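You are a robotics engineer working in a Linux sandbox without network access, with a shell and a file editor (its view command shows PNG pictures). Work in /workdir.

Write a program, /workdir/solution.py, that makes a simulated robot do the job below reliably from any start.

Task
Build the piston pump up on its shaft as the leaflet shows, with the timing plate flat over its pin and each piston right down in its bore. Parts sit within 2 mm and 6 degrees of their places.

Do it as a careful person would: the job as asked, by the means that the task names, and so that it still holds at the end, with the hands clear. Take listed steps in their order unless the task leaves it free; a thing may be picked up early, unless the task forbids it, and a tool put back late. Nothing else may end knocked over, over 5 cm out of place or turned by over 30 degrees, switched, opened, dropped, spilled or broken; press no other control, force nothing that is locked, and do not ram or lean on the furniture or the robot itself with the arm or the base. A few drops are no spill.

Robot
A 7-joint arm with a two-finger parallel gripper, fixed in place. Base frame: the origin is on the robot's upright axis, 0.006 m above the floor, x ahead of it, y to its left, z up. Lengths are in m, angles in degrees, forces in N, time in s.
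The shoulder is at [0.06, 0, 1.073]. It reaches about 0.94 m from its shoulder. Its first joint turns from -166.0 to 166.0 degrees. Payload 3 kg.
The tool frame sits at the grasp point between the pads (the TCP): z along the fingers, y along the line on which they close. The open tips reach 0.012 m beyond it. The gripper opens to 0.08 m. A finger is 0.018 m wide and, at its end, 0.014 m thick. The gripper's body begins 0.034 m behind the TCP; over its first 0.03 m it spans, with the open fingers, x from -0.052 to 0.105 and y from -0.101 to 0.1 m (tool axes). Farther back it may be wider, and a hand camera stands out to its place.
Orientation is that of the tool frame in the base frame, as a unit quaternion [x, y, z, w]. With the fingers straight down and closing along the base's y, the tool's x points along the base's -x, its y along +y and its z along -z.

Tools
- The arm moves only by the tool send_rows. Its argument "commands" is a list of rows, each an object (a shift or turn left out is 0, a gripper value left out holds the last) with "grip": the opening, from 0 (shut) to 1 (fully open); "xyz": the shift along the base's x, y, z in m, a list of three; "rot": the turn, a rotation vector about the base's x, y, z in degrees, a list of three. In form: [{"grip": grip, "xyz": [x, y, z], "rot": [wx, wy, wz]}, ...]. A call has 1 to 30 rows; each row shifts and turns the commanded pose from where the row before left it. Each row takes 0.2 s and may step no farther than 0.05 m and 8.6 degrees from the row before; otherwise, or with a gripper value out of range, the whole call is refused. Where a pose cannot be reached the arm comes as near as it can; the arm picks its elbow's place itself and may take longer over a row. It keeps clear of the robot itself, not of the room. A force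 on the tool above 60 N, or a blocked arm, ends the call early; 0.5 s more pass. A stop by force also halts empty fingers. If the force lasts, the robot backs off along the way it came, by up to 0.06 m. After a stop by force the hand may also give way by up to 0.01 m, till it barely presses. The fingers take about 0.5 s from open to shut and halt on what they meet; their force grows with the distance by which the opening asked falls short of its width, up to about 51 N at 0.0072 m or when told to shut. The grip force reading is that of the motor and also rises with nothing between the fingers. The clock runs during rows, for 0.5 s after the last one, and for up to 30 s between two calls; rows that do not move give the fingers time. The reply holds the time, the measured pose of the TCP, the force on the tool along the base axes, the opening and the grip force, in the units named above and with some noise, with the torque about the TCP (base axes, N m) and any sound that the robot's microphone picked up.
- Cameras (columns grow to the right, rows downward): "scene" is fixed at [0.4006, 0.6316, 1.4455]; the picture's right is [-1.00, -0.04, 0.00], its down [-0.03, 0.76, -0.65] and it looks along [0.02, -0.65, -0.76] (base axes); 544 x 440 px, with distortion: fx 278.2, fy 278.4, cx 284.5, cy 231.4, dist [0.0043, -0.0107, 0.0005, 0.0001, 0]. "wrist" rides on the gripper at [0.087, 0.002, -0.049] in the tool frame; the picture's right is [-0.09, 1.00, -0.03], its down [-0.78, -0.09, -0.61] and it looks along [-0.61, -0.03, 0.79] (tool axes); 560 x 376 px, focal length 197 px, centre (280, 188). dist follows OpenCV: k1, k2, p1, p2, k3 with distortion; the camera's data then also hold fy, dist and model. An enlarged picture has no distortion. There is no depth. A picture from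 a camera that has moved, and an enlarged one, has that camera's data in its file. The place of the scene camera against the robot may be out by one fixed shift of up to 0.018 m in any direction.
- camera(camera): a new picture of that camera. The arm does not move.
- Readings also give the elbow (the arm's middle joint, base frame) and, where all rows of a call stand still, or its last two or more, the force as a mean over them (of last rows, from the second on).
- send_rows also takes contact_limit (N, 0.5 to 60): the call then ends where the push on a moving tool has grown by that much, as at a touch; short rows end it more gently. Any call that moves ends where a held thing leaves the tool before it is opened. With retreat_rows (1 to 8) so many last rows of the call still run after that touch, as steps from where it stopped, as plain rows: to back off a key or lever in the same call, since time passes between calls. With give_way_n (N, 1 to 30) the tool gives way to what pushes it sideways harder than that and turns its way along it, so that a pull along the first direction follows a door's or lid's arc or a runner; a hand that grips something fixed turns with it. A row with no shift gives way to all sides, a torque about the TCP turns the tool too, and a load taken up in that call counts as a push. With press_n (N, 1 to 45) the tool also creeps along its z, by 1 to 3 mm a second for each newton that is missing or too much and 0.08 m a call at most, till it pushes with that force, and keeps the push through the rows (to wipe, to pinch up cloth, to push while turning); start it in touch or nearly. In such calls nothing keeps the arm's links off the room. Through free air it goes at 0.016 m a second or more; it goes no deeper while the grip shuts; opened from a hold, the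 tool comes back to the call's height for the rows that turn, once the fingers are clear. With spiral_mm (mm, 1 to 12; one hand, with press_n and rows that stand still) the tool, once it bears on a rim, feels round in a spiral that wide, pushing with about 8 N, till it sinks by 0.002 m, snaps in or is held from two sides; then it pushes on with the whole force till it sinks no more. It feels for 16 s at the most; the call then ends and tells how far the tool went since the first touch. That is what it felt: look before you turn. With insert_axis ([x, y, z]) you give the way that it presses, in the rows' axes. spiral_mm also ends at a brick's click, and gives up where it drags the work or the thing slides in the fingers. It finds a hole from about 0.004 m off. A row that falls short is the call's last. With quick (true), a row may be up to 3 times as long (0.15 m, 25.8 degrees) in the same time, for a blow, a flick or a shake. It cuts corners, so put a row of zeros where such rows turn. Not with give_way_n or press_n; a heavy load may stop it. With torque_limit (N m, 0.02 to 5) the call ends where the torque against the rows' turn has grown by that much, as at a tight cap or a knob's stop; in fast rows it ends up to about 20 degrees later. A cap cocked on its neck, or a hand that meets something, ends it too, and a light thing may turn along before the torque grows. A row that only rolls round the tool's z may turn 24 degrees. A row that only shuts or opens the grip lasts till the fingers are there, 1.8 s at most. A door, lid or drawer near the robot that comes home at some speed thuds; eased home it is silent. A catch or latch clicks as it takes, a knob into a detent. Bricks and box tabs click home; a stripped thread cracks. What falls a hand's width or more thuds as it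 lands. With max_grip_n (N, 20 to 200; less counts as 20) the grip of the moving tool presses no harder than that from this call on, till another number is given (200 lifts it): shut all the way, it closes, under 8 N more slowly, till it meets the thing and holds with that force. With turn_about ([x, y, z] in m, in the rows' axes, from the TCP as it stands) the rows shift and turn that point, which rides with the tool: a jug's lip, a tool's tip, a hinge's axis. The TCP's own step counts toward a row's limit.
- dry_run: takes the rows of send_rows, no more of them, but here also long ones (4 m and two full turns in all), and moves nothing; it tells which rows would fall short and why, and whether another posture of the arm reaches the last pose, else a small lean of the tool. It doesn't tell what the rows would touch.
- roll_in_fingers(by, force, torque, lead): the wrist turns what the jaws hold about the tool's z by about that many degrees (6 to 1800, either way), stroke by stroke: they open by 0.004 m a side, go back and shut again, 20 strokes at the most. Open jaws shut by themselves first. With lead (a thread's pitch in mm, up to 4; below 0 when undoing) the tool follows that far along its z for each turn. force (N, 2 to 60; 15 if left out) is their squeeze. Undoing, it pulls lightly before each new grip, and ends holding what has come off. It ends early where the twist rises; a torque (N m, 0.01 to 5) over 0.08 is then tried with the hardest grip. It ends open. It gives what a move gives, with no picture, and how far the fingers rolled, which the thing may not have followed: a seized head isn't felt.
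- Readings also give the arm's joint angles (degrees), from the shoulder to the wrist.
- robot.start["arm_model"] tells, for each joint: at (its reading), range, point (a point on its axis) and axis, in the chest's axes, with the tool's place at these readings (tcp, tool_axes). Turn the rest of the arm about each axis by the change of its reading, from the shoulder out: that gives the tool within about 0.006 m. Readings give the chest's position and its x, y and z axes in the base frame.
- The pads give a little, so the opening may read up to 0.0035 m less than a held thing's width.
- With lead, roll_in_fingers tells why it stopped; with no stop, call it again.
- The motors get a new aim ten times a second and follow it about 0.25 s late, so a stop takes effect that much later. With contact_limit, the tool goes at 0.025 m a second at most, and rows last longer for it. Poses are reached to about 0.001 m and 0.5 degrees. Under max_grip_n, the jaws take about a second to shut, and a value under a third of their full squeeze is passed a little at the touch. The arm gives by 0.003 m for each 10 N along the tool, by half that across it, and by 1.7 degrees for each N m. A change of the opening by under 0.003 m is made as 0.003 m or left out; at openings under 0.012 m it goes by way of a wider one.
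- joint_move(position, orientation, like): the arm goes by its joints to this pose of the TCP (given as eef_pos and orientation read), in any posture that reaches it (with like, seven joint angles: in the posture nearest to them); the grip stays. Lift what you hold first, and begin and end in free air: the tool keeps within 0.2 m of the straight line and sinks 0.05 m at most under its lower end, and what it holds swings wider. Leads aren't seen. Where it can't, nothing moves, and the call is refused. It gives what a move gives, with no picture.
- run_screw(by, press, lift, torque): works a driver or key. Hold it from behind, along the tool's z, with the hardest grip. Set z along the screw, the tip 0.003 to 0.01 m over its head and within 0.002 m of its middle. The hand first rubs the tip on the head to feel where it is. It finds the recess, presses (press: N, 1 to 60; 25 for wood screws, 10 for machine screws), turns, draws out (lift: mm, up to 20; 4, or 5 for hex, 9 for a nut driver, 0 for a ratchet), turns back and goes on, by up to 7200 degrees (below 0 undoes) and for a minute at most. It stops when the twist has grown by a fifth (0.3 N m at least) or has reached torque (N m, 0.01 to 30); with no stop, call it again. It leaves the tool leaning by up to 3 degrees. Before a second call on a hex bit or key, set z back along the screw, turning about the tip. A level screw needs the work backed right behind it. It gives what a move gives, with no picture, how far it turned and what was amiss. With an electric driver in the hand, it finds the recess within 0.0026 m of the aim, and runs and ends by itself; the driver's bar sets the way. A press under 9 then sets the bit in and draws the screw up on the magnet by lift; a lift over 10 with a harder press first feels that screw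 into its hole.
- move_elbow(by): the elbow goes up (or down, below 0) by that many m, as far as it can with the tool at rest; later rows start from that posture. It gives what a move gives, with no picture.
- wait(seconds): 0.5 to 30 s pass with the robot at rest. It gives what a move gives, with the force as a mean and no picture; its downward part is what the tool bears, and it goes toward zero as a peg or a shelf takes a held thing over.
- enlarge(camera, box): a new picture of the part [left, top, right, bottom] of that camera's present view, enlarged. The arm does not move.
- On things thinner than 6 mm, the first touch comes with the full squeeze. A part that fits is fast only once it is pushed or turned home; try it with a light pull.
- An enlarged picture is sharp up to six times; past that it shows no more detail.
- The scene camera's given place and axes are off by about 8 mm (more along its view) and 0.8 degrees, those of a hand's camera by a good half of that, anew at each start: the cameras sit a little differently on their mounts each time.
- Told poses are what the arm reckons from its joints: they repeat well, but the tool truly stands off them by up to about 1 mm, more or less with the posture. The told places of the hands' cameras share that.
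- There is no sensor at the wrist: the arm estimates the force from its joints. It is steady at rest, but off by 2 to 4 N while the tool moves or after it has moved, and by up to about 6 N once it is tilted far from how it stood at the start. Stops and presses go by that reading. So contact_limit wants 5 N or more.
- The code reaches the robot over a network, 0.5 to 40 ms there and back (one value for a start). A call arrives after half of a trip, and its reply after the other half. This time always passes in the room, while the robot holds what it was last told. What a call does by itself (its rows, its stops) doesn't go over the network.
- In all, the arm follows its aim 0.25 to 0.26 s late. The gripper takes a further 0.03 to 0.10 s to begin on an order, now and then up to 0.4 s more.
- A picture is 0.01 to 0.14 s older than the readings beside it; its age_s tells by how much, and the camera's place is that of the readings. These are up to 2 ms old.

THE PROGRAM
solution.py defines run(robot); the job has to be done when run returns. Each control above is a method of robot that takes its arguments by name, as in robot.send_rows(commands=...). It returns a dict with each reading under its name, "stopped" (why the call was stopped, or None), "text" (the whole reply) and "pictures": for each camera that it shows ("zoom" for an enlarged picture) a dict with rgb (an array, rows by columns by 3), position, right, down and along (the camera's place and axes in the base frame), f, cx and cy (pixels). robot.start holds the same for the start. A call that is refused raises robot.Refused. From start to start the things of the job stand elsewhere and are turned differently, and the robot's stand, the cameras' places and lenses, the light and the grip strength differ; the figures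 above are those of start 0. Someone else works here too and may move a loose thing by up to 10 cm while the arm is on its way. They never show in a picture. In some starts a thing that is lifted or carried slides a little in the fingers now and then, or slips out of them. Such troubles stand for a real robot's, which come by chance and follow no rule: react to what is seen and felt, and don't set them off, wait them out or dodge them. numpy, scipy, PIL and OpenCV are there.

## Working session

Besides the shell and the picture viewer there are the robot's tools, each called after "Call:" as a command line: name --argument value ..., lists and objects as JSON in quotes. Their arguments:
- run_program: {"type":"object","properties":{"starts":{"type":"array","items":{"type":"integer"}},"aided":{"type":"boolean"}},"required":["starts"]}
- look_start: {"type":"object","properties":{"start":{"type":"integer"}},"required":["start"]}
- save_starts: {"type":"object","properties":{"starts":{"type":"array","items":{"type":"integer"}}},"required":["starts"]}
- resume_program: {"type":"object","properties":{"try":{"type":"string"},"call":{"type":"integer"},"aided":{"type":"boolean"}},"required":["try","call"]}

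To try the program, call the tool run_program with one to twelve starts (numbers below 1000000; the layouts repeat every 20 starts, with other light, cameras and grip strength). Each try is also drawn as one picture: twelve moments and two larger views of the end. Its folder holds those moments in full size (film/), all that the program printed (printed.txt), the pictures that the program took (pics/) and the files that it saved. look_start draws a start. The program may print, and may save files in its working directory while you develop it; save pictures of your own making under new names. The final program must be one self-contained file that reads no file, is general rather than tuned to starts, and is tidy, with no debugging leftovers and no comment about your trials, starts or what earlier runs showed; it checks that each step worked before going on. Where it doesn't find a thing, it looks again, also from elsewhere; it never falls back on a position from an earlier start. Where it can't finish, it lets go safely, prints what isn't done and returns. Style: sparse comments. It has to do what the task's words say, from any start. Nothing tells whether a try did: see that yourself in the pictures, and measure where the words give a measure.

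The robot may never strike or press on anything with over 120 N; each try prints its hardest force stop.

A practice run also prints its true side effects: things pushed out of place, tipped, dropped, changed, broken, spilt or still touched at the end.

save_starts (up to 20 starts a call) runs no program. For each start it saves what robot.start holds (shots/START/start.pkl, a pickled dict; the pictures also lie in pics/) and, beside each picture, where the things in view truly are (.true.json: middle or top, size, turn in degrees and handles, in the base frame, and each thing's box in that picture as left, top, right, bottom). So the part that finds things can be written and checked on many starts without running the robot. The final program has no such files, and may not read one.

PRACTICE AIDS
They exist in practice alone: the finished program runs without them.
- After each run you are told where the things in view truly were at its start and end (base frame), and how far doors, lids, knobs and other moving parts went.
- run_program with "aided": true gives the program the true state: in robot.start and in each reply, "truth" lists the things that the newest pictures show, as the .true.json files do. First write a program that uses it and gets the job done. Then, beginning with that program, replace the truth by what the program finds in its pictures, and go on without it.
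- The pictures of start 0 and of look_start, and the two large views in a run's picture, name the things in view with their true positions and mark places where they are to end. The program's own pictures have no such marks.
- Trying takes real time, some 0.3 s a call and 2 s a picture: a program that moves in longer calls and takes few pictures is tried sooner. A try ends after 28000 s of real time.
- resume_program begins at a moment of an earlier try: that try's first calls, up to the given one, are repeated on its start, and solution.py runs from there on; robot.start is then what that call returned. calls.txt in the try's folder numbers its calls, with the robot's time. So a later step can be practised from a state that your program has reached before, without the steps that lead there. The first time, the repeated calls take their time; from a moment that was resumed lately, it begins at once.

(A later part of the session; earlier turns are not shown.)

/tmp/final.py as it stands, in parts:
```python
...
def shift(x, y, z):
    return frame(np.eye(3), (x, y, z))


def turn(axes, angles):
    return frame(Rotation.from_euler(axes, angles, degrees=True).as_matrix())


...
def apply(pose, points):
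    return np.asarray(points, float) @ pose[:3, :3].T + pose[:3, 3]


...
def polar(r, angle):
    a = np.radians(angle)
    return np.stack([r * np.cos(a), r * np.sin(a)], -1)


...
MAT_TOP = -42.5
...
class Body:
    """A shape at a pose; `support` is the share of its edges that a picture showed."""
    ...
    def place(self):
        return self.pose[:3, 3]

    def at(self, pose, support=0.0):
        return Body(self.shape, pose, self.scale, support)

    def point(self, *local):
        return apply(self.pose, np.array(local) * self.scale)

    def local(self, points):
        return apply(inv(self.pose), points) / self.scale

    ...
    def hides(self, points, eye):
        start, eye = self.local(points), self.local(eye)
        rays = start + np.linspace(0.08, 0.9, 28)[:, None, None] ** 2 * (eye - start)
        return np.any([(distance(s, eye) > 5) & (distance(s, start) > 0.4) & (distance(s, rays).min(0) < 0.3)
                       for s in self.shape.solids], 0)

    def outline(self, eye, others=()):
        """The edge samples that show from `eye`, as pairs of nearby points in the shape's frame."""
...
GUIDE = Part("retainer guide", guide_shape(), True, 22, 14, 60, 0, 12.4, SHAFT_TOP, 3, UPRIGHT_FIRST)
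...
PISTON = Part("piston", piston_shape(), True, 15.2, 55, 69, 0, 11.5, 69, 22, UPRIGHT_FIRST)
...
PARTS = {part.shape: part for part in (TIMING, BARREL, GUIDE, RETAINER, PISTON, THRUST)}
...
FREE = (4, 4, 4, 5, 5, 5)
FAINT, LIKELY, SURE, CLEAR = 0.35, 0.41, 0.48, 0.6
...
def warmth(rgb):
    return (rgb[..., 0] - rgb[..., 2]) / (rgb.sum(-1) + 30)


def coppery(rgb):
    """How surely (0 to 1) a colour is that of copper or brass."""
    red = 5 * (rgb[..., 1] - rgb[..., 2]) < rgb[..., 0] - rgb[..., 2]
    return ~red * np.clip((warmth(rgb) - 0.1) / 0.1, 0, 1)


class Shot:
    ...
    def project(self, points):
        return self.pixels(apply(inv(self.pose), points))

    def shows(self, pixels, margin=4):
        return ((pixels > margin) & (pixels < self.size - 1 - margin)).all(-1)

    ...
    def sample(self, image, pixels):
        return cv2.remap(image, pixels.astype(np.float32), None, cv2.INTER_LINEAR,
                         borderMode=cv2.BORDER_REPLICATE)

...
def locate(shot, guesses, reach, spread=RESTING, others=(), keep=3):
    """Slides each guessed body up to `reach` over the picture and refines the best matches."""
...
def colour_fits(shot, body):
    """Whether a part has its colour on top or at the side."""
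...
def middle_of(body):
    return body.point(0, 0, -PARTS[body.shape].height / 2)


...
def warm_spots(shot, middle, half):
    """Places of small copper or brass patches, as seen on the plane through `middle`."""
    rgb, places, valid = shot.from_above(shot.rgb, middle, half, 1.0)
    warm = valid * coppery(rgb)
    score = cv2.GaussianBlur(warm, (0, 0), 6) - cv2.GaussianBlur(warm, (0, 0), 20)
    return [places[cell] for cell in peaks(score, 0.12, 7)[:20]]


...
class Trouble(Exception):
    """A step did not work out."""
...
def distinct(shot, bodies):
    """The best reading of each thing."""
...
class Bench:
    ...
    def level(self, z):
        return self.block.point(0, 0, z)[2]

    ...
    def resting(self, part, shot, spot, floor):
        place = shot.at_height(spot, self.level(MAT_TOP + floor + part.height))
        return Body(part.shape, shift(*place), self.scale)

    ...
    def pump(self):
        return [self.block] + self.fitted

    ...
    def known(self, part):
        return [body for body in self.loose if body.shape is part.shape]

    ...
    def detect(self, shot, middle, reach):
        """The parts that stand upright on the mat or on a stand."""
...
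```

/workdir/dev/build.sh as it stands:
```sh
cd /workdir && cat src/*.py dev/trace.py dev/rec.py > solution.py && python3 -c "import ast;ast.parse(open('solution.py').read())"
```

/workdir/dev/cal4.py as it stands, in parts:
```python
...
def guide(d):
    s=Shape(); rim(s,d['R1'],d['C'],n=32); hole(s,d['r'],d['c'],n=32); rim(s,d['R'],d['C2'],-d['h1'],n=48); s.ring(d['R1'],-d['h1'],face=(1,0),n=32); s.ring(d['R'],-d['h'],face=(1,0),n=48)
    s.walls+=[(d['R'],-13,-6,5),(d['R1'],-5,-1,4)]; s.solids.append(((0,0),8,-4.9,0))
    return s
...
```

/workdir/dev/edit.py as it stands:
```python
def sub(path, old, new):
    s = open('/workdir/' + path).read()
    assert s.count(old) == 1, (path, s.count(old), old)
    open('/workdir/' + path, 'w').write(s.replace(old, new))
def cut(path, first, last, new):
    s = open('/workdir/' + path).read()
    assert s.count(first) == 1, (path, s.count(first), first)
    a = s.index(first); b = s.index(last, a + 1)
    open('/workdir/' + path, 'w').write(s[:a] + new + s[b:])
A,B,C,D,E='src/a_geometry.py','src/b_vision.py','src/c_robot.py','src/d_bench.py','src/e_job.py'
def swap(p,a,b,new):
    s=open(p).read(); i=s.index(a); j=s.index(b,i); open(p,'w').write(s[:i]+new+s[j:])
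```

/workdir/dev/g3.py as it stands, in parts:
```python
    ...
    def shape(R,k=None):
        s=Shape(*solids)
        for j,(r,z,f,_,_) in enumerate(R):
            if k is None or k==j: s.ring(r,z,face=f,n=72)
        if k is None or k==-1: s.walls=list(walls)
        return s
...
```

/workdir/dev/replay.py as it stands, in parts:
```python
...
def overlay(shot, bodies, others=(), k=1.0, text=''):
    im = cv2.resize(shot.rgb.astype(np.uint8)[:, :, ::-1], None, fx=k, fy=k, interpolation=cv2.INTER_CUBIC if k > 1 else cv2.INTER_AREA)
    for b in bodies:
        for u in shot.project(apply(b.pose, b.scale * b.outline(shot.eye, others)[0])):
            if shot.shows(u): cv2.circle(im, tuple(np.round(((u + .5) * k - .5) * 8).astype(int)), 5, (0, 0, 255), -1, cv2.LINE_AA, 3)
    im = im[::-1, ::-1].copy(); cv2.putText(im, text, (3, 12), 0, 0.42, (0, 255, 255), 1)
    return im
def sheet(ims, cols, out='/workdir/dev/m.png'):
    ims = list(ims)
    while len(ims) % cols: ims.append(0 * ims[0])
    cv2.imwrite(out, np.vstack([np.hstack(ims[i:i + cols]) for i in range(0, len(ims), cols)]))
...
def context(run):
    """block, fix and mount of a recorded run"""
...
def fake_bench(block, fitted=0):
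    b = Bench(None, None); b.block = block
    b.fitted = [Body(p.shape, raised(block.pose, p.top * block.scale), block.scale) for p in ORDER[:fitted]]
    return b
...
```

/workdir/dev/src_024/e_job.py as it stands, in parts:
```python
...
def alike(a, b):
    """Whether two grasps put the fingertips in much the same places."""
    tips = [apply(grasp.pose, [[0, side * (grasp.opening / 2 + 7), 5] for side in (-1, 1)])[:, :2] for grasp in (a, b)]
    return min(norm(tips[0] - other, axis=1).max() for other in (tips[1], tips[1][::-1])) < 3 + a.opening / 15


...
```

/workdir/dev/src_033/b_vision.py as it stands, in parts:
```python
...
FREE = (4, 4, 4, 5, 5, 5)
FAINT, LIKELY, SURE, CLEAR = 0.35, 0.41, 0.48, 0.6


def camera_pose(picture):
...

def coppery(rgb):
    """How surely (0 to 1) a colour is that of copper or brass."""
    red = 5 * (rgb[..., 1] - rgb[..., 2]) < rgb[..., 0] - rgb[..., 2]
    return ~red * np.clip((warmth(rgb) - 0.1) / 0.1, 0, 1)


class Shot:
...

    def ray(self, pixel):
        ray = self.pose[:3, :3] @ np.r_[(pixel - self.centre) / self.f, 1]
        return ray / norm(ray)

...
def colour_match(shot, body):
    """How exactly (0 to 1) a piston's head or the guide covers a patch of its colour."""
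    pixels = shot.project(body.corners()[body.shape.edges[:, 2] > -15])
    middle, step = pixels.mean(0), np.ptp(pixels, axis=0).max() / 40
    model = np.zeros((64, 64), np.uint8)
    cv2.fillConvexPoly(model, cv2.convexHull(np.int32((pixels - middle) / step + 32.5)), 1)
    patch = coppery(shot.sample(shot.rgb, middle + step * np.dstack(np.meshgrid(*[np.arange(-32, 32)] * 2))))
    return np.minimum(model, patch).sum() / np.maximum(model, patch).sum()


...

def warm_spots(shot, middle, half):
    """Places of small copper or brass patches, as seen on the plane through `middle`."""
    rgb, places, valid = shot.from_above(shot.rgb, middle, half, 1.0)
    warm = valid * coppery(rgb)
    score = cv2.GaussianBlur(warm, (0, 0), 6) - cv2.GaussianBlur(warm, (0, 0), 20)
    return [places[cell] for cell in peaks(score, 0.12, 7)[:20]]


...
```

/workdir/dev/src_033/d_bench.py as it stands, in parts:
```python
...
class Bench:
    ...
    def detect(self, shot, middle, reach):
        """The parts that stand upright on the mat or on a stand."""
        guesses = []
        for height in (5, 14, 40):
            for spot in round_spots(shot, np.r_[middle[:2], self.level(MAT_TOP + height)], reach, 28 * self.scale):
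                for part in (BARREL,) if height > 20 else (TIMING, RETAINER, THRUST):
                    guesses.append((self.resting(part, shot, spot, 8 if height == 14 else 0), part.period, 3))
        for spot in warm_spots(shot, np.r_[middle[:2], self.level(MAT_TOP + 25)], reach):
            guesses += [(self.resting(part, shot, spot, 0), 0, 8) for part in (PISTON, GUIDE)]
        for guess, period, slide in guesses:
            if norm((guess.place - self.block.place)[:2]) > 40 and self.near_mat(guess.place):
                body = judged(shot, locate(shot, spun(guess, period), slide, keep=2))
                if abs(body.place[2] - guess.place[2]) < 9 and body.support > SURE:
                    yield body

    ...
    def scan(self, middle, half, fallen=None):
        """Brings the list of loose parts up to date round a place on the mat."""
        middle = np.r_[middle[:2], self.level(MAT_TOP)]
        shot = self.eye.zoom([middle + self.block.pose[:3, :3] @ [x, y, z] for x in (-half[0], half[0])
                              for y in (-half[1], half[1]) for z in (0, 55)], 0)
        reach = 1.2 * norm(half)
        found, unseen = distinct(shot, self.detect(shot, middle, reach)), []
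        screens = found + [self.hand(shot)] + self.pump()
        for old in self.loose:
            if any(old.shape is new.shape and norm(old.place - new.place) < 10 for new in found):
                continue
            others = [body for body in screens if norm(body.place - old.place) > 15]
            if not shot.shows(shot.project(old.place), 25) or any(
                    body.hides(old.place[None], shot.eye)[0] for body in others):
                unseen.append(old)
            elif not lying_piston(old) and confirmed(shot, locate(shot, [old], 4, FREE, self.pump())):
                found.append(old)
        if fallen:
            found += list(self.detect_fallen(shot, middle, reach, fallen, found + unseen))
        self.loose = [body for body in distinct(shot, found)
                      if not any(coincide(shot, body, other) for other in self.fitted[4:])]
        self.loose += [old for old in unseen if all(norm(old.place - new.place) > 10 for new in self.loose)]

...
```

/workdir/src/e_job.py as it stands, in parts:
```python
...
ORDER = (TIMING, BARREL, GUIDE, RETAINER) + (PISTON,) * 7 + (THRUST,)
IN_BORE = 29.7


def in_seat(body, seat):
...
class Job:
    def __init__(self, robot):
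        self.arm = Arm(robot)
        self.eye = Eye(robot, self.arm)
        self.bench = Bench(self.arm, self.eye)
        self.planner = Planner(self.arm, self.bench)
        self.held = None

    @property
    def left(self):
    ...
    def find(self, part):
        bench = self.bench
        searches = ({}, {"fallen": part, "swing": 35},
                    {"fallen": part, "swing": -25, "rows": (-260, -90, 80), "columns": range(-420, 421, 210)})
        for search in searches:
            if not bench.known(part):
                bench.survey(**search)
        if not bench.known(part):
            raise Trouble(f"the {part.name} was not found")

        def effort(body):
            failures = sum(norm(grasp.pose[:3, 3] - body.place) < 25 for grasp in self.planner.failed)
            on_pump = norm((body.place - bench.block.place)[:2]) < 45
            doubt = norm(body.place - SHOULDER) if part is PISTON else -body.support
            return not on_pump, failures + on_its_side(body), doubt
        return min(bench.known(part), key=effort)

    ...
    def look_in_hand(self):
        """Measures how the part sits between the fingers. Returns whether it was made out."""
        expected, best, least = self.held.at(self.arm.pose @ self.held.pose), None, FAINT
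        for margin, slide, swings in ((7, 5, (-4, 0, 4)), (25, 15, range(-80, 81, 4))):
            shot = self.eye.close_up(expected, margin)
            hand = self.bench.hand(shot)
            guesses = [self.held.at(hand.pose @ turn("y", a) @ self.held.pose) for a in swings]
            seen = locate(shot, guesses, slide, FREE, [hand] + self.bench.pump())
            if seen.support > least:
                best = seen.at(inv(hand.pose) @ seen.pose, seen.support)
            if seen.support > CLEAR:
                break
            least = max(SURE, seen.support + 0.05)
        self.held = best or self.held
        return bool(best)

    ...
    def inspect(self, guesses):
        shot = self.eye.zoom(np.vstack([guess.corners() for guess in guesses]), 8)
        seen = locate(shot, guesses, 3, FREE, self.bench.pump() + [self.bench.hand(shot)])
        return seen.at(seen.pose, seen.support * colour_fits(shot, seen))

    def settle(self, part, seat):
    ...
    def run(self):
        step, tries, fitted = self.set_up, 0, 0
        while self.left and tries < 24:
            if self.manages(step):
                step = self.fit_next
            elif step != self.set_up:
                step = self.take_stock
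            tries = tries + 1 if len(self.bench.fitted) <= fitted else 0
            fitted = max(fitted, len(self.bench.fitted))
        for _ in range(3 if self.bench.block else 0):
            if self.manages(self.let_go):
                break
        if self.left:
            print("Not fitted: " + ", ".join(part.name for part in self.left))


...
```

View /workdir/runs/033_start75/film.png

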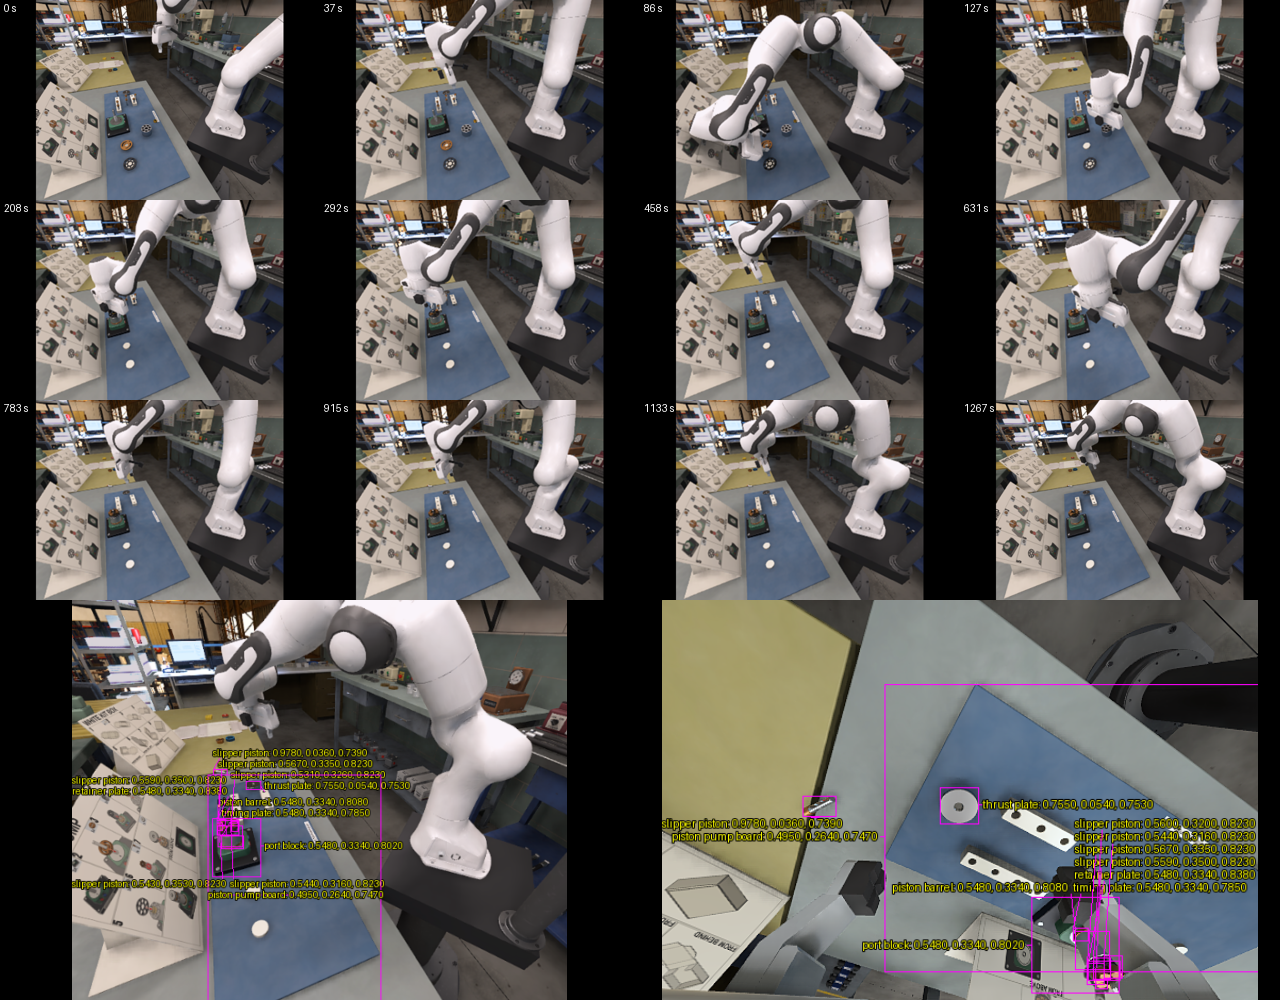

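```bash
cd /workdir; grep "inspect\|push.*52\|^block" runs/033_start77/trace.txt | cut -c1-110; for s in 74 76; do echo == $s; awk '/APPROACH/{buf="";n=0} {buf=buf"\n"$0} /feel13/{n++} /FITTED/{if(n>1)print buf}' runs/033_start$s/trace.txt | cut -c1-130 | head -44; done; echo == 75; grep -B5 -A5 "^#368" runs/033_start75/trace.txt | cut -c1-170
```

```text
block [548.82 429.73 782.25] -31.34 0.9653 [ 4.42  1.82 -2.47  0.32 -0.08  0.1 ]
#61   inspect timi [-0.49  0.25 -0.54  0.27  0.57 -0.26] sup 0.80
#82   inspect barr [ 0.49  0.54 -0.2   0.29  0.09  0.16] sup 0.80
#103   inspect guid [-0.21 -0.05  0.    0.4  -0.17 -1.57] sup 0.67
#123   inspect reta [-0.21 -0.12 -0.1   0.01  0.    0.19] sup 0.72
#174   push -0.56 (4, 52) 32
#176   inspect pist [ 0.88 -0.12  0.32 -0.09  0.03 -0.13] sup 0.85
#222   push -0.58 (4, 52) 37
#224   inspect pist [ 0.6   0.85 -0.09 -0.51  0.3   0.12] sup 0.80
#284   push -0.09 (4, 52) 46
#286   inspect pist [ 0.76 -0.42  0.7  -0.31 -0.08  0.24] sup 0.73
#347   push 0.46 (4, 52) 50
#349   inspect pist [ 1.3   0.33  0.97 -0.2   0.39 -0.18] sup 0.79
#405   push 0.83 (4, 52) 46
#407   inspect pist [ 1.28  0.12  1.99 -0.08  0.06 -0.99] sup 0.84
#409   inspect pist [-0.14  0.22  1.95 -0.15  0.31  0.07] sup 0.81
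#411   inspect pist [ 1.23  0.19  1.85 -0.15 -0.19  1.36] sup 0.84
#416   inspect pist [ 30.92 -18.06   0.37  -0.02  -0.53   0.03] sup 0.77
#423   push 0.71 (4, 52) 13
#425   inspect pist [ 1.1  -0.56  1.6  -0.17  0.05 -0.64] sup 0.84
#427   inspect pist [-0.03 -0.17  1.09 -0.18  0.32  0.21] sup 0.82
#470   push 0.16 (4, 52) 32
#472   inspect pist [ 0.56  0.49  0.46 -0.39 -0.14  0.1 ] sup 0.77
#525   push 0.18 (4, 52) 40
#527   inspect pist [ 0.61  0.31  0.48 -0.35  0.58 -0.05] sup 0.80
#547   inspect thru [ 0.11  0.15  0.17 -0.48 -0.06 -0.  ] sup 0.70
== 74

#136 APPROACH pist(583,35,799 l0 0.71) [584.  35. 800.  41.  -0.   0.] 28 True
#138   feel6 ok [ 0.42  0.44 -0.28] [0.6, 1.2, 1.0]
#141   feel22 ok [-0.08  0.34 -0.11] [1.3, -0.5, -3.2]
#144   follow [ 0.11 -0.04 -0.02] sup 1.00 [-0.35  0.21] 0.1 sup 0.71
#145   in hand pist [-0.27 -0.03  0.09 -0.6   0.09 -0.04] sup 0.77 w 13.1
#148   feel13 ok [0.16 0.07 1.01] [0.7, 0.2, 2.9]
#150   in hand pist [  1.3    0.24   4.49   0.53 -46.53   0.23] sup 0.62 w 13.1
#152   follow [ 0.05 -0.07 -0.  ] sup 1.00 [-0.22  0.46] 0.1 sup 0.68
#154   in hand pist [-1.62 -0.25 -4.33 -0.54 46.63 -0.17] sup 0.68 w 13.1
#157   feel13 ok [-0.11  0.31  0.6 ] [-0.3, 0.8, 3.8]
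#159   in hand pist [  0.6   -0.16   4.25  -0.68 -37.67  -0.27] sup 0.59 w 13.1
#161   follow [-0.06  0.07  0.03] sup 1.00 [-0.07  0.35] 0.1 sup 0.69
#163   in hand pist [-0.57  0.15 -4.24  0.87 37.56  0.16] sup 0.72 w 13.1
#166   feel13 ok [-0.39  0.01  0.67] [-0.6, 0.7, 2.4]
#168   in hand pist [  1.61   1.16   2.36   0.85 -32.28   0.25] sup 0.55 w 13.1
#170   follow [ 0.09 -0.19 -0.02] sup 1.00 [0.02 0.57] -0.9 sup 0.69
#172   in hand pist [-1.57 -1.17 -2.41 -1.01 32.35 -0.2 ] sup 0.72 w 13.1
#175   feel13 ok [ 0.13 -0.12  1.01] [0.6, 0.1, 3.2]
#177   in hand pist [ -1.06  -0.41   5.15  -0.   -36.51   0.  ] sup 0.49 w 13.1
#179   follow [0.03 0.44 0.02] sup 1.00 [-0.09  0.67] 0.3 sup 0.68
#181   in hand pist [ 1.04  0.43 -5.17  0.07 37.22  0.11] sup 0.71 w 13.1
#184   feel13 ok [0.37 0.24 0.94] [1.4, 1.2, 2.4]
#186   in hand pist [0. 0. 0. 0. 0. 0.] sup 0.00 w 13.1
#191   feel6 ok [ 0.58 -0.09  0.45] [0.5, 0.3, 2.5]
#195   push 0.25 (4, 52) 13
#197   inspect pist [ 0.05 -0.94  0.27 -0.43  0.04  0.18] sup 0.85
#197 FITTED 5
== 76

#188 APPROACH pist(760,-56,802 l0 0.78) [761. -57. 803.  39.   0.  -0.] 29 True
#190   feel6 ok [ 0.52 -0.25 -0.01] [-0.3, -0.2, 0.4]
#193   feel22 ok [ 0.02 -0.05  0.3 ] [0.5, 1.0, 0.1]
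#196   follow [ 0.38  0.01 -0.03] sup 1.00 [ 0.85 -0.13] -1.2 sup 0.67
#197   in hand pist [-0.46 -0.83  0.3  -1.27  0.07 -0.46] sup 0.75 w 13.2
#200   feel13 ok [-0.3   0.32 -0.01] [-2.0, 1.8, 2.2]
#202   in hand pist [  1.33   1.48   3.34   0.91 -22.08   0.19] sup 0.59 w 13.2
#204   follow [-0.16  0.01  0.01] sup 1.00 [ 0.76 -0.11] -0.9 sup 0.71
#206   in hand pist [-1.61 -1.42 -3.21 -0.49 22.56 -0.28] sup 0.77 w 13.2
#209   feel13 ok [-0.17  0.4   0.67] [-0.3, -0.1, 2.0]
#211   in hand pist [0. 0. 0. 0. 0. 0.] sup 0.00 w 13.2
#216   feel6 ok [ 0.28 -0.1   1.17] [-0.5, 1.1, 2.0]
#221   push -0.13 (4, 52) 14
#223   inspect pist [-0.68  0.42  0.35 -0.09  0.59  0.21] sup 0.82
#223 FITTED 7
== 75
#356   inspect pist [-0.45  0.19 -0.22 -0.16 -0.08  0.04] sup 0.80
#356 FITTED 10
#361 APPROACH pist(777,121,795 l0 0.78) [777. 122. 795.  55.   0.  -0.] 29 True
#363   feel6 ok [-0.04 -0.03  0.44] [0.8, -1.3, -0.8]
#366   feel22 ok [-0.24  0.17  0.49] [0.6, -0.3, -3.5]
#368 TROUBLE stopped in row 4: the held thing left the tool; the commanded pose is now the measured one [775. 124. 930.  56.  -0.   0.]
#375 scan 
#377 scan 
#389 survey thru 0.74
#391 scan 
#392 scan 
```

```bash
cd /workdir && for r in runs/02[2348]_* runs/033_*; do grep -m1 survey $r/trace.txt | awk -v r=${r##*start} '{p=gsub(/pist/,"");o=gsub(/reta|timi|barr|guid|thru/,""); if(p!=7||o!=5) printf "%s:%d+%d ", r,p,o}'; done; echo
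cat > dev/t13.py <<'EOF'
exec(open('/workdir/dev/replay.py').read())
import re
rows=[]
for run in sorted(glob.glob('/workdir/runs/033_*')+glob.glob('/workdir/runs/028_*')):
    log,block,shot,hand=context(run); bench=fake_bench(block,4); L=open(run+'/trace.txt').read().split('\n')
    for a,b in zip(L,L[1:]):
        if 'in hand pist' in b and ('feel13' in a or ' push ' in a):
            i=int(a.split()[0][1:])+1; s=shot(i); h=hand(i)
            top=apply(h.pose,[0,0,3]); e=Body(PISTON.shape,shift(*top[:2],top[2]+2.4),block.scale)
            v=[float(x) for x in re.findall(r'-?\d+\.\d*',b)]
            rows.append((e.outline(s.eye,[h]+bench.pump()).shape[1],v[6],round(v[4])))
rows.sort(); print([r for r in rows if r[0]<95]); print([r for r in rows if r[0]>=95 and (r[1]<0.6 or abs(r[2])>4)], len(rows))
EOF
python3 dev/t13.py
```

```text
18:6+5 27:5+5 47:5+5 49:5+5 51:6+5 57:3+5 59:7+7 62:6+5 64:6+5 68:6+5 79:7+6 
[(0, 0.0, 0), (13, 0.0, 0), (16, 0.0, 0), (18, 0.5, -16), (19, 0.59, -38), (19, 0.62, -47), (20, 0.0, 0), (21, 0.0, 0), (22, 0.55, -32), (23, 0.49, -37), (25, 0.59, -22), (26, 0.0, 0), (26, 0.78, 2), (34, 0.0, 0), (39, 0.77, -1), (40, 0.67, 0), (46, 0.76, -3), (53, 0.67, -1), (55, 0.68, 1), (58, 0.72, 0), (62, 0.7, 0), (62, 0.72, 0), (64, 0.59, 0), (66, 0.63, 0), (72, 0.7, 0), (80, 0.68, 0), (81, 0.53, 0), (82, 0.65, 1), (86, 0.66, -1), (91, 0.68, 0)]
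[(105, 0.58, -1), (106, 0.58, 0), (108, 0.56, 0), (110, 0.58, 0), (112, 0.56, -1), (116, 0.56, -1), (120, 0.59, 0), (121, 0.56, 0), (124, 0.58, -1), (124, 0.59, 0), (124, 0.59, 0), (125, 0.55, 0), (128, 0.53, -2), (128, 0.53, 1), (133, 0.71, 5)] 132
```

```bash
cd /workdir && grep -m1 survey runs/033_start79/trace.txt runs/024_start59/trace.txt runs/024_start57/trace.txt | cut -c1-220; cat > /tmp/e.py <<'EOF'
exec(open('/workdir/dev/edit.py').read())
sub(E, '''            hand = self.bench.hand(shot)
            guesses = [self.held.at(hand.pose @ turn("y", a) @ self.held.pose) for a in swings]
            seen = locate(shot, guesses, slide, FREE, [hand] + self.bench.pump())
''', '''            hand = self.bench.hand(shot)
            screens = [hand] + self.bench.pump()
            if expected.outline(shot.eye, screens).shape[1] < 45:
                break
            guesses = [self.held.at(hand.pose @ turn("y", a) @ self.held.pose) for a in swings]
            seen = locate(shot, guesses, slide, FREE, screens)
''')
sub(E, "IN_BORE = 29.7\n", "IN_BORE = 29.7\nTRIES_PER_PART = 24\n")
sub(E, "        self.held = None\n\n    @property", "        self.held, self.tries = None, TRIES_PER_PART\n\n    @property")
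sub(E, '''        if not bench.known(part):
            raise Trouble(f"the {part.name} was not found")
''', '''        if not bench.known(part):
            self.tries -= TRIES_PER_PART // 4
            raise Trouble(f"the {part.name} was not found")
''')
sub(E, '''        step, tries, fitted = self.set_up, 0, 0
        while self.left and tries < 24:
''', '''        step, fitted = self.set_up, 0
        while self.left and self.tries > 0:
            self.tries -= 1
''')
sub(E, '''            tries = tries + 1 if len(self.bench.fitted) <= fitted else 0
            fitted = max(fitted, len(self.bench.fitted))
''', '''            if len(self.bench.fitted) > fitted:
                fitted, self.tries = len(self.bench.fitted), TRIES_PER_PART
''')
EOF
python3 /tmp/e.py
cat > /tmp/s.py <<'EOF'
exec(open('/workdir/dev/replay.py').read())
import re
ims=[]
for run in ('033_start79','024_start59','024_start57','028_start68'):
    log,block,shot,hand=context(run); bench=fake_bench(block,0)
    n=int(re.search(r'#(\d+) survey',open('/workdir/runs/'+run+'/trace.txt').read())[1])
    idx=[i for i in range(n+1) if log[i][0]=='enlarge'][-8:]
    for i,(x,y) in zip(idx,itertools.product((300,100,-100,-300),(-175,0))):
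        s=shot(i); f=distinct(s,bench.detect(s,block.point(x,y,MAT_TOP),1.2*norm((135,110))))
        print(run[-2:],i,' '.join('%s%s %.2f'%(PARTS[b.shape].name[-9:][:4],block.local(b.place)[:2].round().astype(int),b.support) for b in f))
        if any(b.support<0.6 and b.shape is not PISTON.shape for b in f) or (run[-2:]=='57' and x>0): ims.append(overlay(s,f,[],0.75,run[-2:]+' %d'%i))
sheet(ims[:9],3)
EOF
python3 /tmp/s.py | cut -c1-200
```

```text
runs/033_start79/trace.txt:#40 survey timi 0.77 reta 0.73 barr 0.82 guid 0.72 pist 0.79 pist 0.78 pist 0.74 pist 0.73 pist 0.73 guid 0.49 pist 0.73 thru 0.74 pist 0.76
runs/024_start59/trace.txt:#40 survey timi 0.79 reta 0.72 barr 0.83 guid 0.74 pist 0.78 pist 0.71 pist 0.71 pist 0.60 guid 0.50 guid 0.48 pist 0.75 pist 0.71 thru 0.70 pist 0.76
runs/024_start57/trace.txt:#40 survey timi 0.66 reta 0.64 barr 0.71 guid 0.68 pist 0.59 pist 0.59 pist 0.48 thru 0.70
79 30 ust [344 -89] 0.78 pist[ 214 -133] 0.75 pist[ 322 -183] 0.76 pist[ 168 -133] 0.59
79 31 pist[238 -53] 0.78 pist[222 -21] 0.75 ust [345 -88] 0.74 pist[176 -23] 0.74 ner [ 206 -117] 0.58
79 33 pist[ 170 -132] 0.77 pist[ 216 -132] 0.73 ner [ -87 -223] 0.68 pist[238 -53] 0.61
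79 34 pist[239 -53] 0.79 pist[ 170 -132] 0.78 pist[131 -21] 0.74 pist[224 -22] 0.73 pist[178 -22] 0.72 ner [ 242 -116] 0.49
79 36 barr[-190 -135] 0.75 ner [ -86 -223] 0.72
79 37 ing [-160  -27] 0.72 ner [-261  -27] 0.69
79 39 barr[-189 -135] 0.82 ing [-158  -24] 0.75
79 40 ing [-159  -27] 0.77 ner [-260  -27] 0.73
59 30 ust [345 -88] 0.76 pist[ 322 -182] 0.76 pist[ 168 -132] 0.74 pist[ 215 -133] 0.73
59 31 pist[238 -52] 0.74 pist[222 -21] 0.73 pist[176 -20] 0.72 ust [345 -87] 0.69 ner [ 204 -116] 0.53
59 33 pist[ 170 -132] 0.74 pist[ 215 -133] 0.71 ner [ -87 -223] 0.66
59 34 pist[238 -53] 0.78 pist[131 -22] 0.71 pist[224 -22] 0.71 pist[177 -22] 0.61 ner [ 185 -117] 0.51 ner [ 240 -117] 0.49
59 36 barr[-190 -136] 0.78 ner [ -86 -223] 0.74
59 37 ing [-161  -27] 0.74 ner [-260  -28] 0.70
59 39 barr[-189 -135] 0.82
59 40 ing [-159  -26] 0.80 ner [-260  -28] 0.72
57 30 ust [345 -89] 0.79 pist[ 207 -157] 0.64 pist[164 -70] 0.63 pist[ 140 -142] 0.55 pist[245 -57] 0.49
57 31 ust [345 -89] 0.70 pist[164 -70] 0.68 pist[249  17] 0.64 pist[245 -58] 0.59
57 33 ner [  49 -150] 0.64 pist[ 208 -157] 0.59 pist[245 -57] 0.55 pist[ 141 -143] 0.48
57 34 pist[244 -58] 0.59
57 36 ing [-160  -28] 0.66 ner [  49 -151] 0.68
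57 37 ing [-160  -28] 0.69 ner [-261  -28] 0.63
57 39 barr[-322 -237] 0.71 ing [-160  -29] 0.67 ner [-260  -29] 0.58
57 40 ner [-260  -29] 0.64 ing [-160  -29] 0.66
68 30 ust [345 -88] 0.82 pist[ 290 -103] 0.75 pist[ 141 -128] 0.74 pist[ 215 -132] 0.70
68 31 pist[ 289 -104] 0.77 pist[266  11] 0.74 ust [346 -87] 0.72 pist[223 -22] 0.70 pist[177 -22] 0.69
68 33 pist[ 144 -129] 0.71 pist[ 216 -132] 0.67 pist[ 290 -105] 0.64
68 34 pist[ 144 -129] 0.72 pist[225 -21] 0.71 pist[ 216 -133] 0.71 pist[132 -21] 0.69 pist[178 -21] 0.63 pist[266   9] 0.50
68 36 ing [-160  -27] 0.79 barr[-241 -205] 0.72 ner [-260  -28] 0.68 ner [-330  -98] 0.74
68 37 ing [-160  -28] 0.75 ner [-260  -28] 0.67
68 39 barr[-240 -205] 0.84 ner [-259  -29] 0.63 ner [-330  -98] 0.74
68 40 ing [-159  -27] 0.76 ner [-259  -28] 0.69 ner [-329  -98] 0.75
```

View /workdir/dev/m.png

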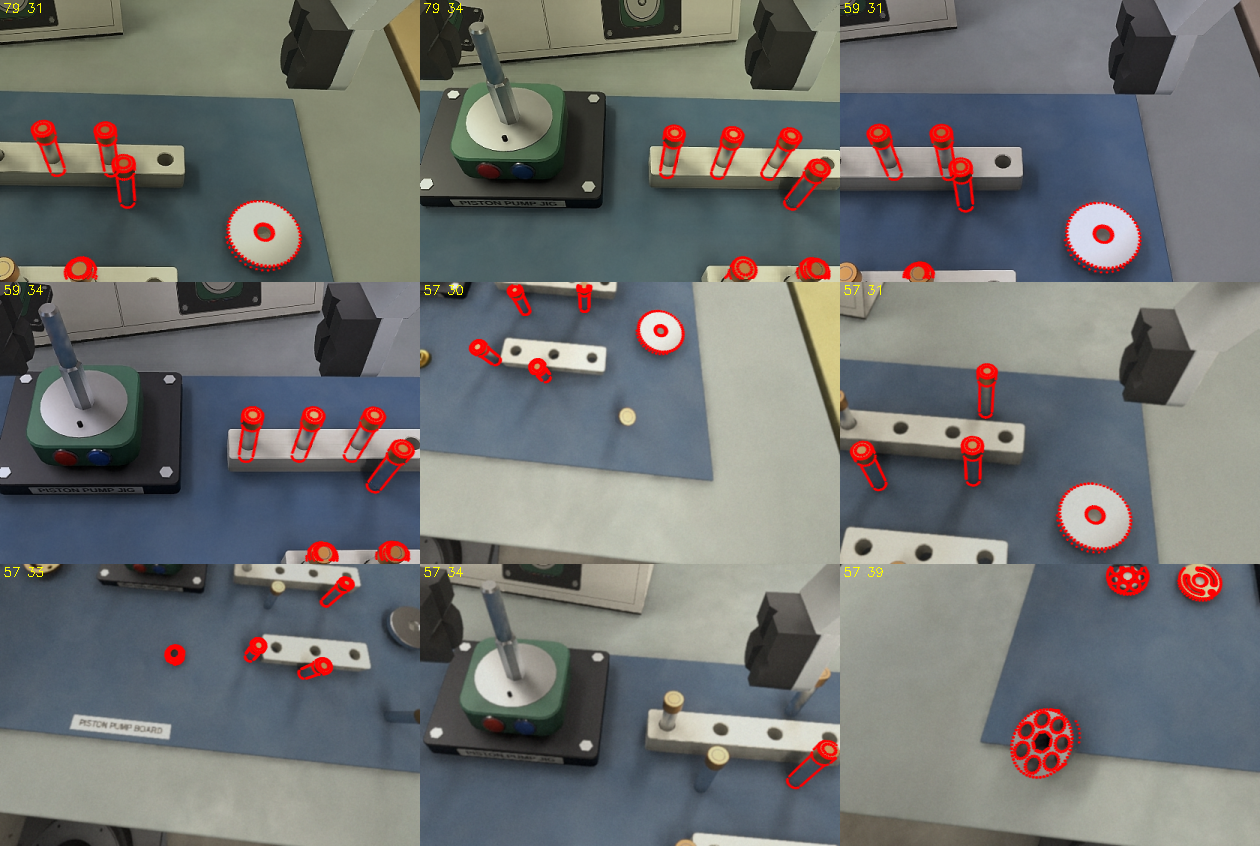

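```bash
cd /workdir && cat > dev/t14.py <<'EOF'
exec(open('/workdir/dev/replay.py').read())
import re
def surveys(pattern='0[23][2348]_*'):
    for run in sorted(glob.glob('/workdir/runs/'+pattern)):
        if os.path.basename(run)[:3]=='032' or not os.path.exists(run+'/trace.txt'): continue
        T=open(run+'/trace.txt').read()
        if 'FITTED 12' not in T: continue
        log,block,shot,hand=context(run); bench=fake_bench(block,0)
        n=int(re.search(r'#(\d+) survey',T)[1])
        true=[(k,np.array([float(x),float(y),float(z)])+.5) for k,x,y,z in re.findall(r'APPROACH (pist|guid)\((-?\d+),(-?\d+),(-?\d+) l[0-3] ',T)]
        idx=[i for i in range(n+1) if log[i][0]=='enlarge'][-8:]
        yield run[-2:].strip('t'),bench,true,[(i,shot(i),hand(i),block.point(x,y,MAT_TOP)) for i,(x,y) in zip(idx,itertools.product((300,100,-100,-300),(-175,0)))]
if __name__=='__main__':
    rows=[]
    for name,bench,true,views in surveys():
        W=[];R=[];M=[]
        for i,s,h,mid in views:
            for k,p in true:
                if k=='pist' and s.shows(s.project(p),15) and not h.hides(p[None],s.eye)[0]:
                    W.append(np.median(warmth(s.sample(s.rgb,s.project(p+np.c_[polar(2.5,np.arange(0,360,30)),np.zeros(12)])[None]))))
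            for q,L in (((155,-22,MAT_TOP+15),R),((100,-200,MAT_TOP),M)):
                u=s.project(bench.block.point(*q))
                if s.shows(u): L.append(warmth(s.sample(s.rgb,u[None,None]))[0,0])
        rows.append((min(W),name,np.median(W),max(R),np.median(R),np.median(M)))
    for r in sorted(rows)[:14]+sorted(rows)[-4:]: print('min %.3f %s med %.2f rack max %.2f med %.2f mat %.2f'%r)
    print(sorted(round(float(r[4]),2) for r in rows))
EOF
python3 dev/t14.py
```

```text
min 0.017 64 med 0.15 rack max 0.03 med 0.02 mat -0.10
min 0.019 57 med 0.17 rack max 0.04 med 0.03 mat -0.07
min 0.023 56 med 0.27 rack max 0.05 med 0.05 mat -0.11
min 0.036 62 med 0.19 rack max 0.04 med 0.04 mat -0.09
min 0.037 68 med 0.23 rack max 0.05 med 0.04 mat -0.09
min 0.038 65 med 0.24 rack max 0.06 med 0.05 mat -0.06
min 0.044 67 med 0.17 rack max 0.05 med 0.04 mat -0.05
min 0.046 27 med 0.20 rack max 0.03 med 0.03 mat -0.09
min 0.052 76 med 0.26 rack max 0.05 med 0.05 mat -0.10
min 0.053 60 med 0.19 rack max 0.07 med 0.04 mat -0.03
min 0.059 45 med 0.27 rack max 0.04 med 0.03 mat -0.06
min 0.061 18 med 0.26 rack max 0.09 med 0.09 mat -0.03
min 0.077 42 med 0.23 rack max 0.04 med 0.03 mat -0.10
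min 0.078 47 med 0.17 rack max 0.01 med 0.01 mat -0.11
min 0.180 40 med 0.32 rack max 0.07 med 0.07 mat -0.09
min 0.192 80 med 0.28 rack max 0.07 med 0.06 mat -0.07
min 0.204 14 med 0.31 rack max 0.07 med 0.07 mat -0.09
min 0.253 71 med 0.32 rack max 0.08 med 0.08 mat -0.07
[0.01, 0.01, 0.02, 0.02, 0.02, 0.02, 0.03, 0.03, 0.03, 0.03, 0.03, 0.03, 0.03, 0.04, 0.04, 0.04, 0.04, 0.04, 0.04, 0.04, 0.04, 0.04, 0.04, 0.05, 0.05, 0.05, 0.05, 0.05, 0.05, 0.05, 0.06, 0.06, 0.06, 0.06, 0.07, 0.07, 0.07, 0.07, 0.07, 0.07, 0.07, 0.07, 0.08, 0.08, 0.09, 0.1]
```

```bash
cd /workdir && cat > dev/t15.py <<'EOF'
__name__='x'; exec(open('/workdir/dev/t14.py').read())
import multiprocessing as mp
cv2.setNumThreads(1)
def work(run):
    for name,bench,true,views in surveys(run):
        hits=set(); ghosts=[]; n=0; t=time.process_time()
        for i,s,h,mid in views:
            for b in distinct(s,bench.detect(s,mid,1.2*norm((135,110)))):
                k={PISTON.shape:'pist',GUIDE.shape:'guid'}.get(b.shape)
                if not k: continue
                m=[j for j,(kk,p) in enumerate(true) if kk==k and norm(p-b.place)<9]
                if m: hits.add(m[0]); n+=1
                else: ghosts.append('%s#%d:%.2f'%(k[0],i,b.support))
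        return name,len(hits),n,ghosts,time.process_time()-t
runs=[os.path.basename(r) for r in sorted(glob.glob('/workdir/runs/0[23][2348]_*'))]
import __main__; __main__.work=work; work.__module__='__main__'
with mp.get_context('fork').Pool(2) as p: R=[r for r in p.map(work,runs,1) if r]
print('runs',len(R),'distinct hits',sum(r[1] for r in R),'of',8*len(R),'sightings',sum(r[2] for r in R),'cpu/run %.1f'%np.mean([r[4] for r in R]))
print('short',[(r[0],r[1]) for r in R if r[1]<8]); print('ghosts',' '.join(r[0]+'['+' '.join(r[3])+']' for r in R if r[3]))
EOF
export OMP_NUM_THREADS=1 OPENBLAS_NUM_THREADS=1; time python3 dev/t15.py
cp -r src dev/src_034
cat > /tmp/e.py <<'EOF'
exec(open('/workdir/dev/edit.py').read())
sub(B, '''def coppery(rgb):
    """How surely (0 to 1) a colour is that of copper or brass."""
''', '''def coppery(rgb, full):
    """How surely (0 to 1) a colour is that of copper or brass, which has the `full` warmth."""
''')
sub(B, "np.clip((warmth(rgb) - 0.1) / 0.1, 0, 1)", "np.clip(2 * warmth(rgb) / full - 1, 0, 1)")
sub(B, "FAINT, LIKELY, SURE, CLEAR = 0.35, 0.41, 0.48, 0.6\n", "FAINT, LIKELY, SURE, CLEAR = 0.35, 0.41, 0.48, 0.6\nPALE, RICH = 0.11, 0.2\n")
sub(B, '''    patch = coppery(shot.sample(shot.rgb, middle + step * np.dstack(np.meshgrid(*[np.arange(-32, 32)] * 2))))
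    return np.minimum(model, patch).sum() / np.maximum(model, patch).sum()
''', '''    rgb = shot.sample(shot.rgb, middle + step * np.dstack(np.meshgrid(*[np.arange(-32, 32)] * 2)))
    return max(np.minimum(model, patch).sum() / np.maximum(model, patch).sum()
               for patch in (coppery(rgb, PALE), coppery(rgb, RICH)))
''')
sub(B, "def warm_spots(shot, middle, half):", "def warm_spots(shot, middle, half, levels=(RICH,)):")
sub(B, "    warm = valid * coppery(rgb)\n", "    warm = valid * np.mean([coppery(rgb, full) for full in levels], 0)\n")
sub(D, "self.level(MAT_TOP + 25)], reach):", "self.level(MAT_TOP + 25)], reach, (PALE, RICH)):")
sub(D, "if abs(body.place[2] - guess.place[2]) < 9 and body.support > SURE:", "if abs(body.place[2] - guess.place[2]) < 9 and body.support > SURE and shot.frames(middle_of(body)):")
sub(B, '''    def ray(self, pixel):''', '''    def frames(self, point):
        return self.shows(self.project(point), 20)

    def ray(self, pixel):''')
sub(D, '''            if not shot.shows(shot.project(old.place), 25) or any(
                    body.hides(old.place[None], shot.eye)[0] for body in others):
''', '''            hidden = any(body.hides(old.place[None], shot.eye)[0] for body in others)
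            if hidden or not (shot.frames(old.place) and shot.frames(middle_of(old))):
''')
EOF
python3 /tmp/e.py; time python3 dev/t15.py
```

```text
runs 46 distinct hits 356 of 368 sightings 725 cpu/run 8.0
short [('27', 6), ('47', 6), ('49', 6), ('51', 7), ('52', 7), ('57', 6), ('64', 7), ('74', 7)]
ghosts 26[g#31:0.52] 40[g#31:0.54] 46[g#31:0.58] 48[g#30:0.53] 50[g#31:0.54] 52[g#33:0.74 g#36:0.68] 59[g#31:0.53 g#34:0.51 g#34:0.49] 71[g#31:0.53] 74[g#33:0.76 g#36:0.76] 79[g#31:0.58 g#34:0.49] 80[g#31:0.55]
runs 46 distinct hits 366 of 368 sightings 712 cpu/run 7.8
short [('52', 7), ('74', 7)]
ghosts 14[g#31:0.51 g#31:0.51] 19[g#34:0.58] 42[g#34:0.56] 45[g#31:0.54 p#39:0.49] 47[g#34:0.54] 48[g#34:0.52 p#36:0.49] 51[g#34:0.53] 52[g#31:0.56 g#33:0.78 g#36:0.78] 55[g#34:0.56] 65[g#31:0.59] 66[g#31:0.60] 67[g#34:0.54] 68[g#34:0.55] 71[g#34:0.53] 72[g#31:0.54] 74[g#31:0.60 g#31:0.58 g#33:0.79 g#36:0.78]
real	3m9.863s
user	6m9.947s
sys	0m3.274s

real	3m6.553s
user	6m4.220s
sys	0m3.181s
```

```bash
cd /workdir && cat > /tmp/e.py <<'EOF'
exec(open('/workdir/dev/edit.py').read())
sub(D, " and body.support > SURE and shot.frames(middle_of(body)):", " and body.support > SURE:")
sub(D, '''            guesses += [(self.resting(part, shot, spot, 0), 0, 8) for part in (PISTON, GUIDE)]
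''', '''            # At the picture's border, a piston's head without its stem would pass for the guide.
            parts = (PISTON, GUIDE) if shot.shows(shot.project(spot), 45) else (PISTON,)
            guesses += [(self.resting(part, shot, spot, 0), 0, 8) for part in parts]
''')
sub(B, '''    def frames(self, point):
        return self.shows(self.project(point), 20)

''', '')
sub(D, "if hidden or not (shot.frames(old.place) and shot.frames(middle_of(old))):", "if hidden or not shot.shows(shot.project(old.place), 25):")
EOF
python3 /tmp/e.py; export OMP_NUM_THREADS=1 OPENBLAS_NUM_THREADS=1; time python3 dev/t15.py
```

```text
runs 46 distinct hits 366 of 368 sightings 743 cpu/run 7.6
short [('52', 7), ('74', 7)]
ghosts 19[p#33:0.53] 40[p#36:0.54] 41[p#37:0.52 p#40:0.56] 45[p#39:0.49] 48[p#36:0.49 p#40:0.56] 51[p#39:0.58] 52[g#33:0.78 g#36:0.78] 60[p#36:0.52] 61[p#37:0.54] 65[p#39:0.59] 68[p#36:0.56 p#40:0.51] 71[p#39:0.58] 74[g#33:0.79 g#36:0.78] 80[p#36:0.53] 81[p#37:0.57 p#40:0.55]
real	3m0.708s
user	5m52.724s
sys	0m3.297s
```

```bash
cd /workdir && cat > /tmp/e.py <<'EOF'
exec(open('/workdir/dev/edit.py').read())
sub(D, '''            # At the picture's border, a piston's head without its stem would pass for the guide.
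            parts = (PISTON, GUIDE) if shot.shows(shot.project(spot), 45) else (PISTON,)
            guesses += [(self.resting(part, shot, spot, 0), 0, 8) for part in parts]
''', '''            # Cut off by the picture's border, a piston's head and the guide look alike.
            if shot.shows(shot.project(spot), BORDER):
                guesses += [(self.resting(part, shot, spot, 0), 0, 8) for part in (PISTON, GUIDE)]
''')
sub(D, "shot.shows(shot.project(old.place), 25):", "shot.shows(shot.project(old.place), BORDER):")
sub(B, "PALE, RICH = 0.11, 0.2\n", "PALE, RICH = 0.11, 0.2\nBORDER = 35\n")
EOF
python3 /tmp/e.py; export OMP_NUM_THREADS=1 OPENBLAS_NUM_THREADS=1; time python3 dev/t15.py
```

```text
runs 46 distinct hits 366 of 368 sightings 623 cpu/run 8.1
short [('52', 7), ('74', 7)]
ghosts 52[g#33:0.78 g#36:0.78] 74[g#33:0.79 g#36:0.78]
real	3m14.597s
user	6m17.610s
sys	0m4.177s
```

```bash
cd /workdir && cat > /tmp/e.py <<'EOF'
exec(open('/workdir/dev/edit.py').read())
sub(E, "        return seen.at(seen.pose, seen.support * colour_fits(shot, seen))\n", "        return seen if seen.support > CLEAR or colour_fits(shot, seen) else seen.at(seen.pose, 0.0)\n")
EOF
python3 /tmp/e.py; sh dev/build.sh; cp -r src dev/src_035; python3 -c "import solution"
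```

```text
(no output)
```

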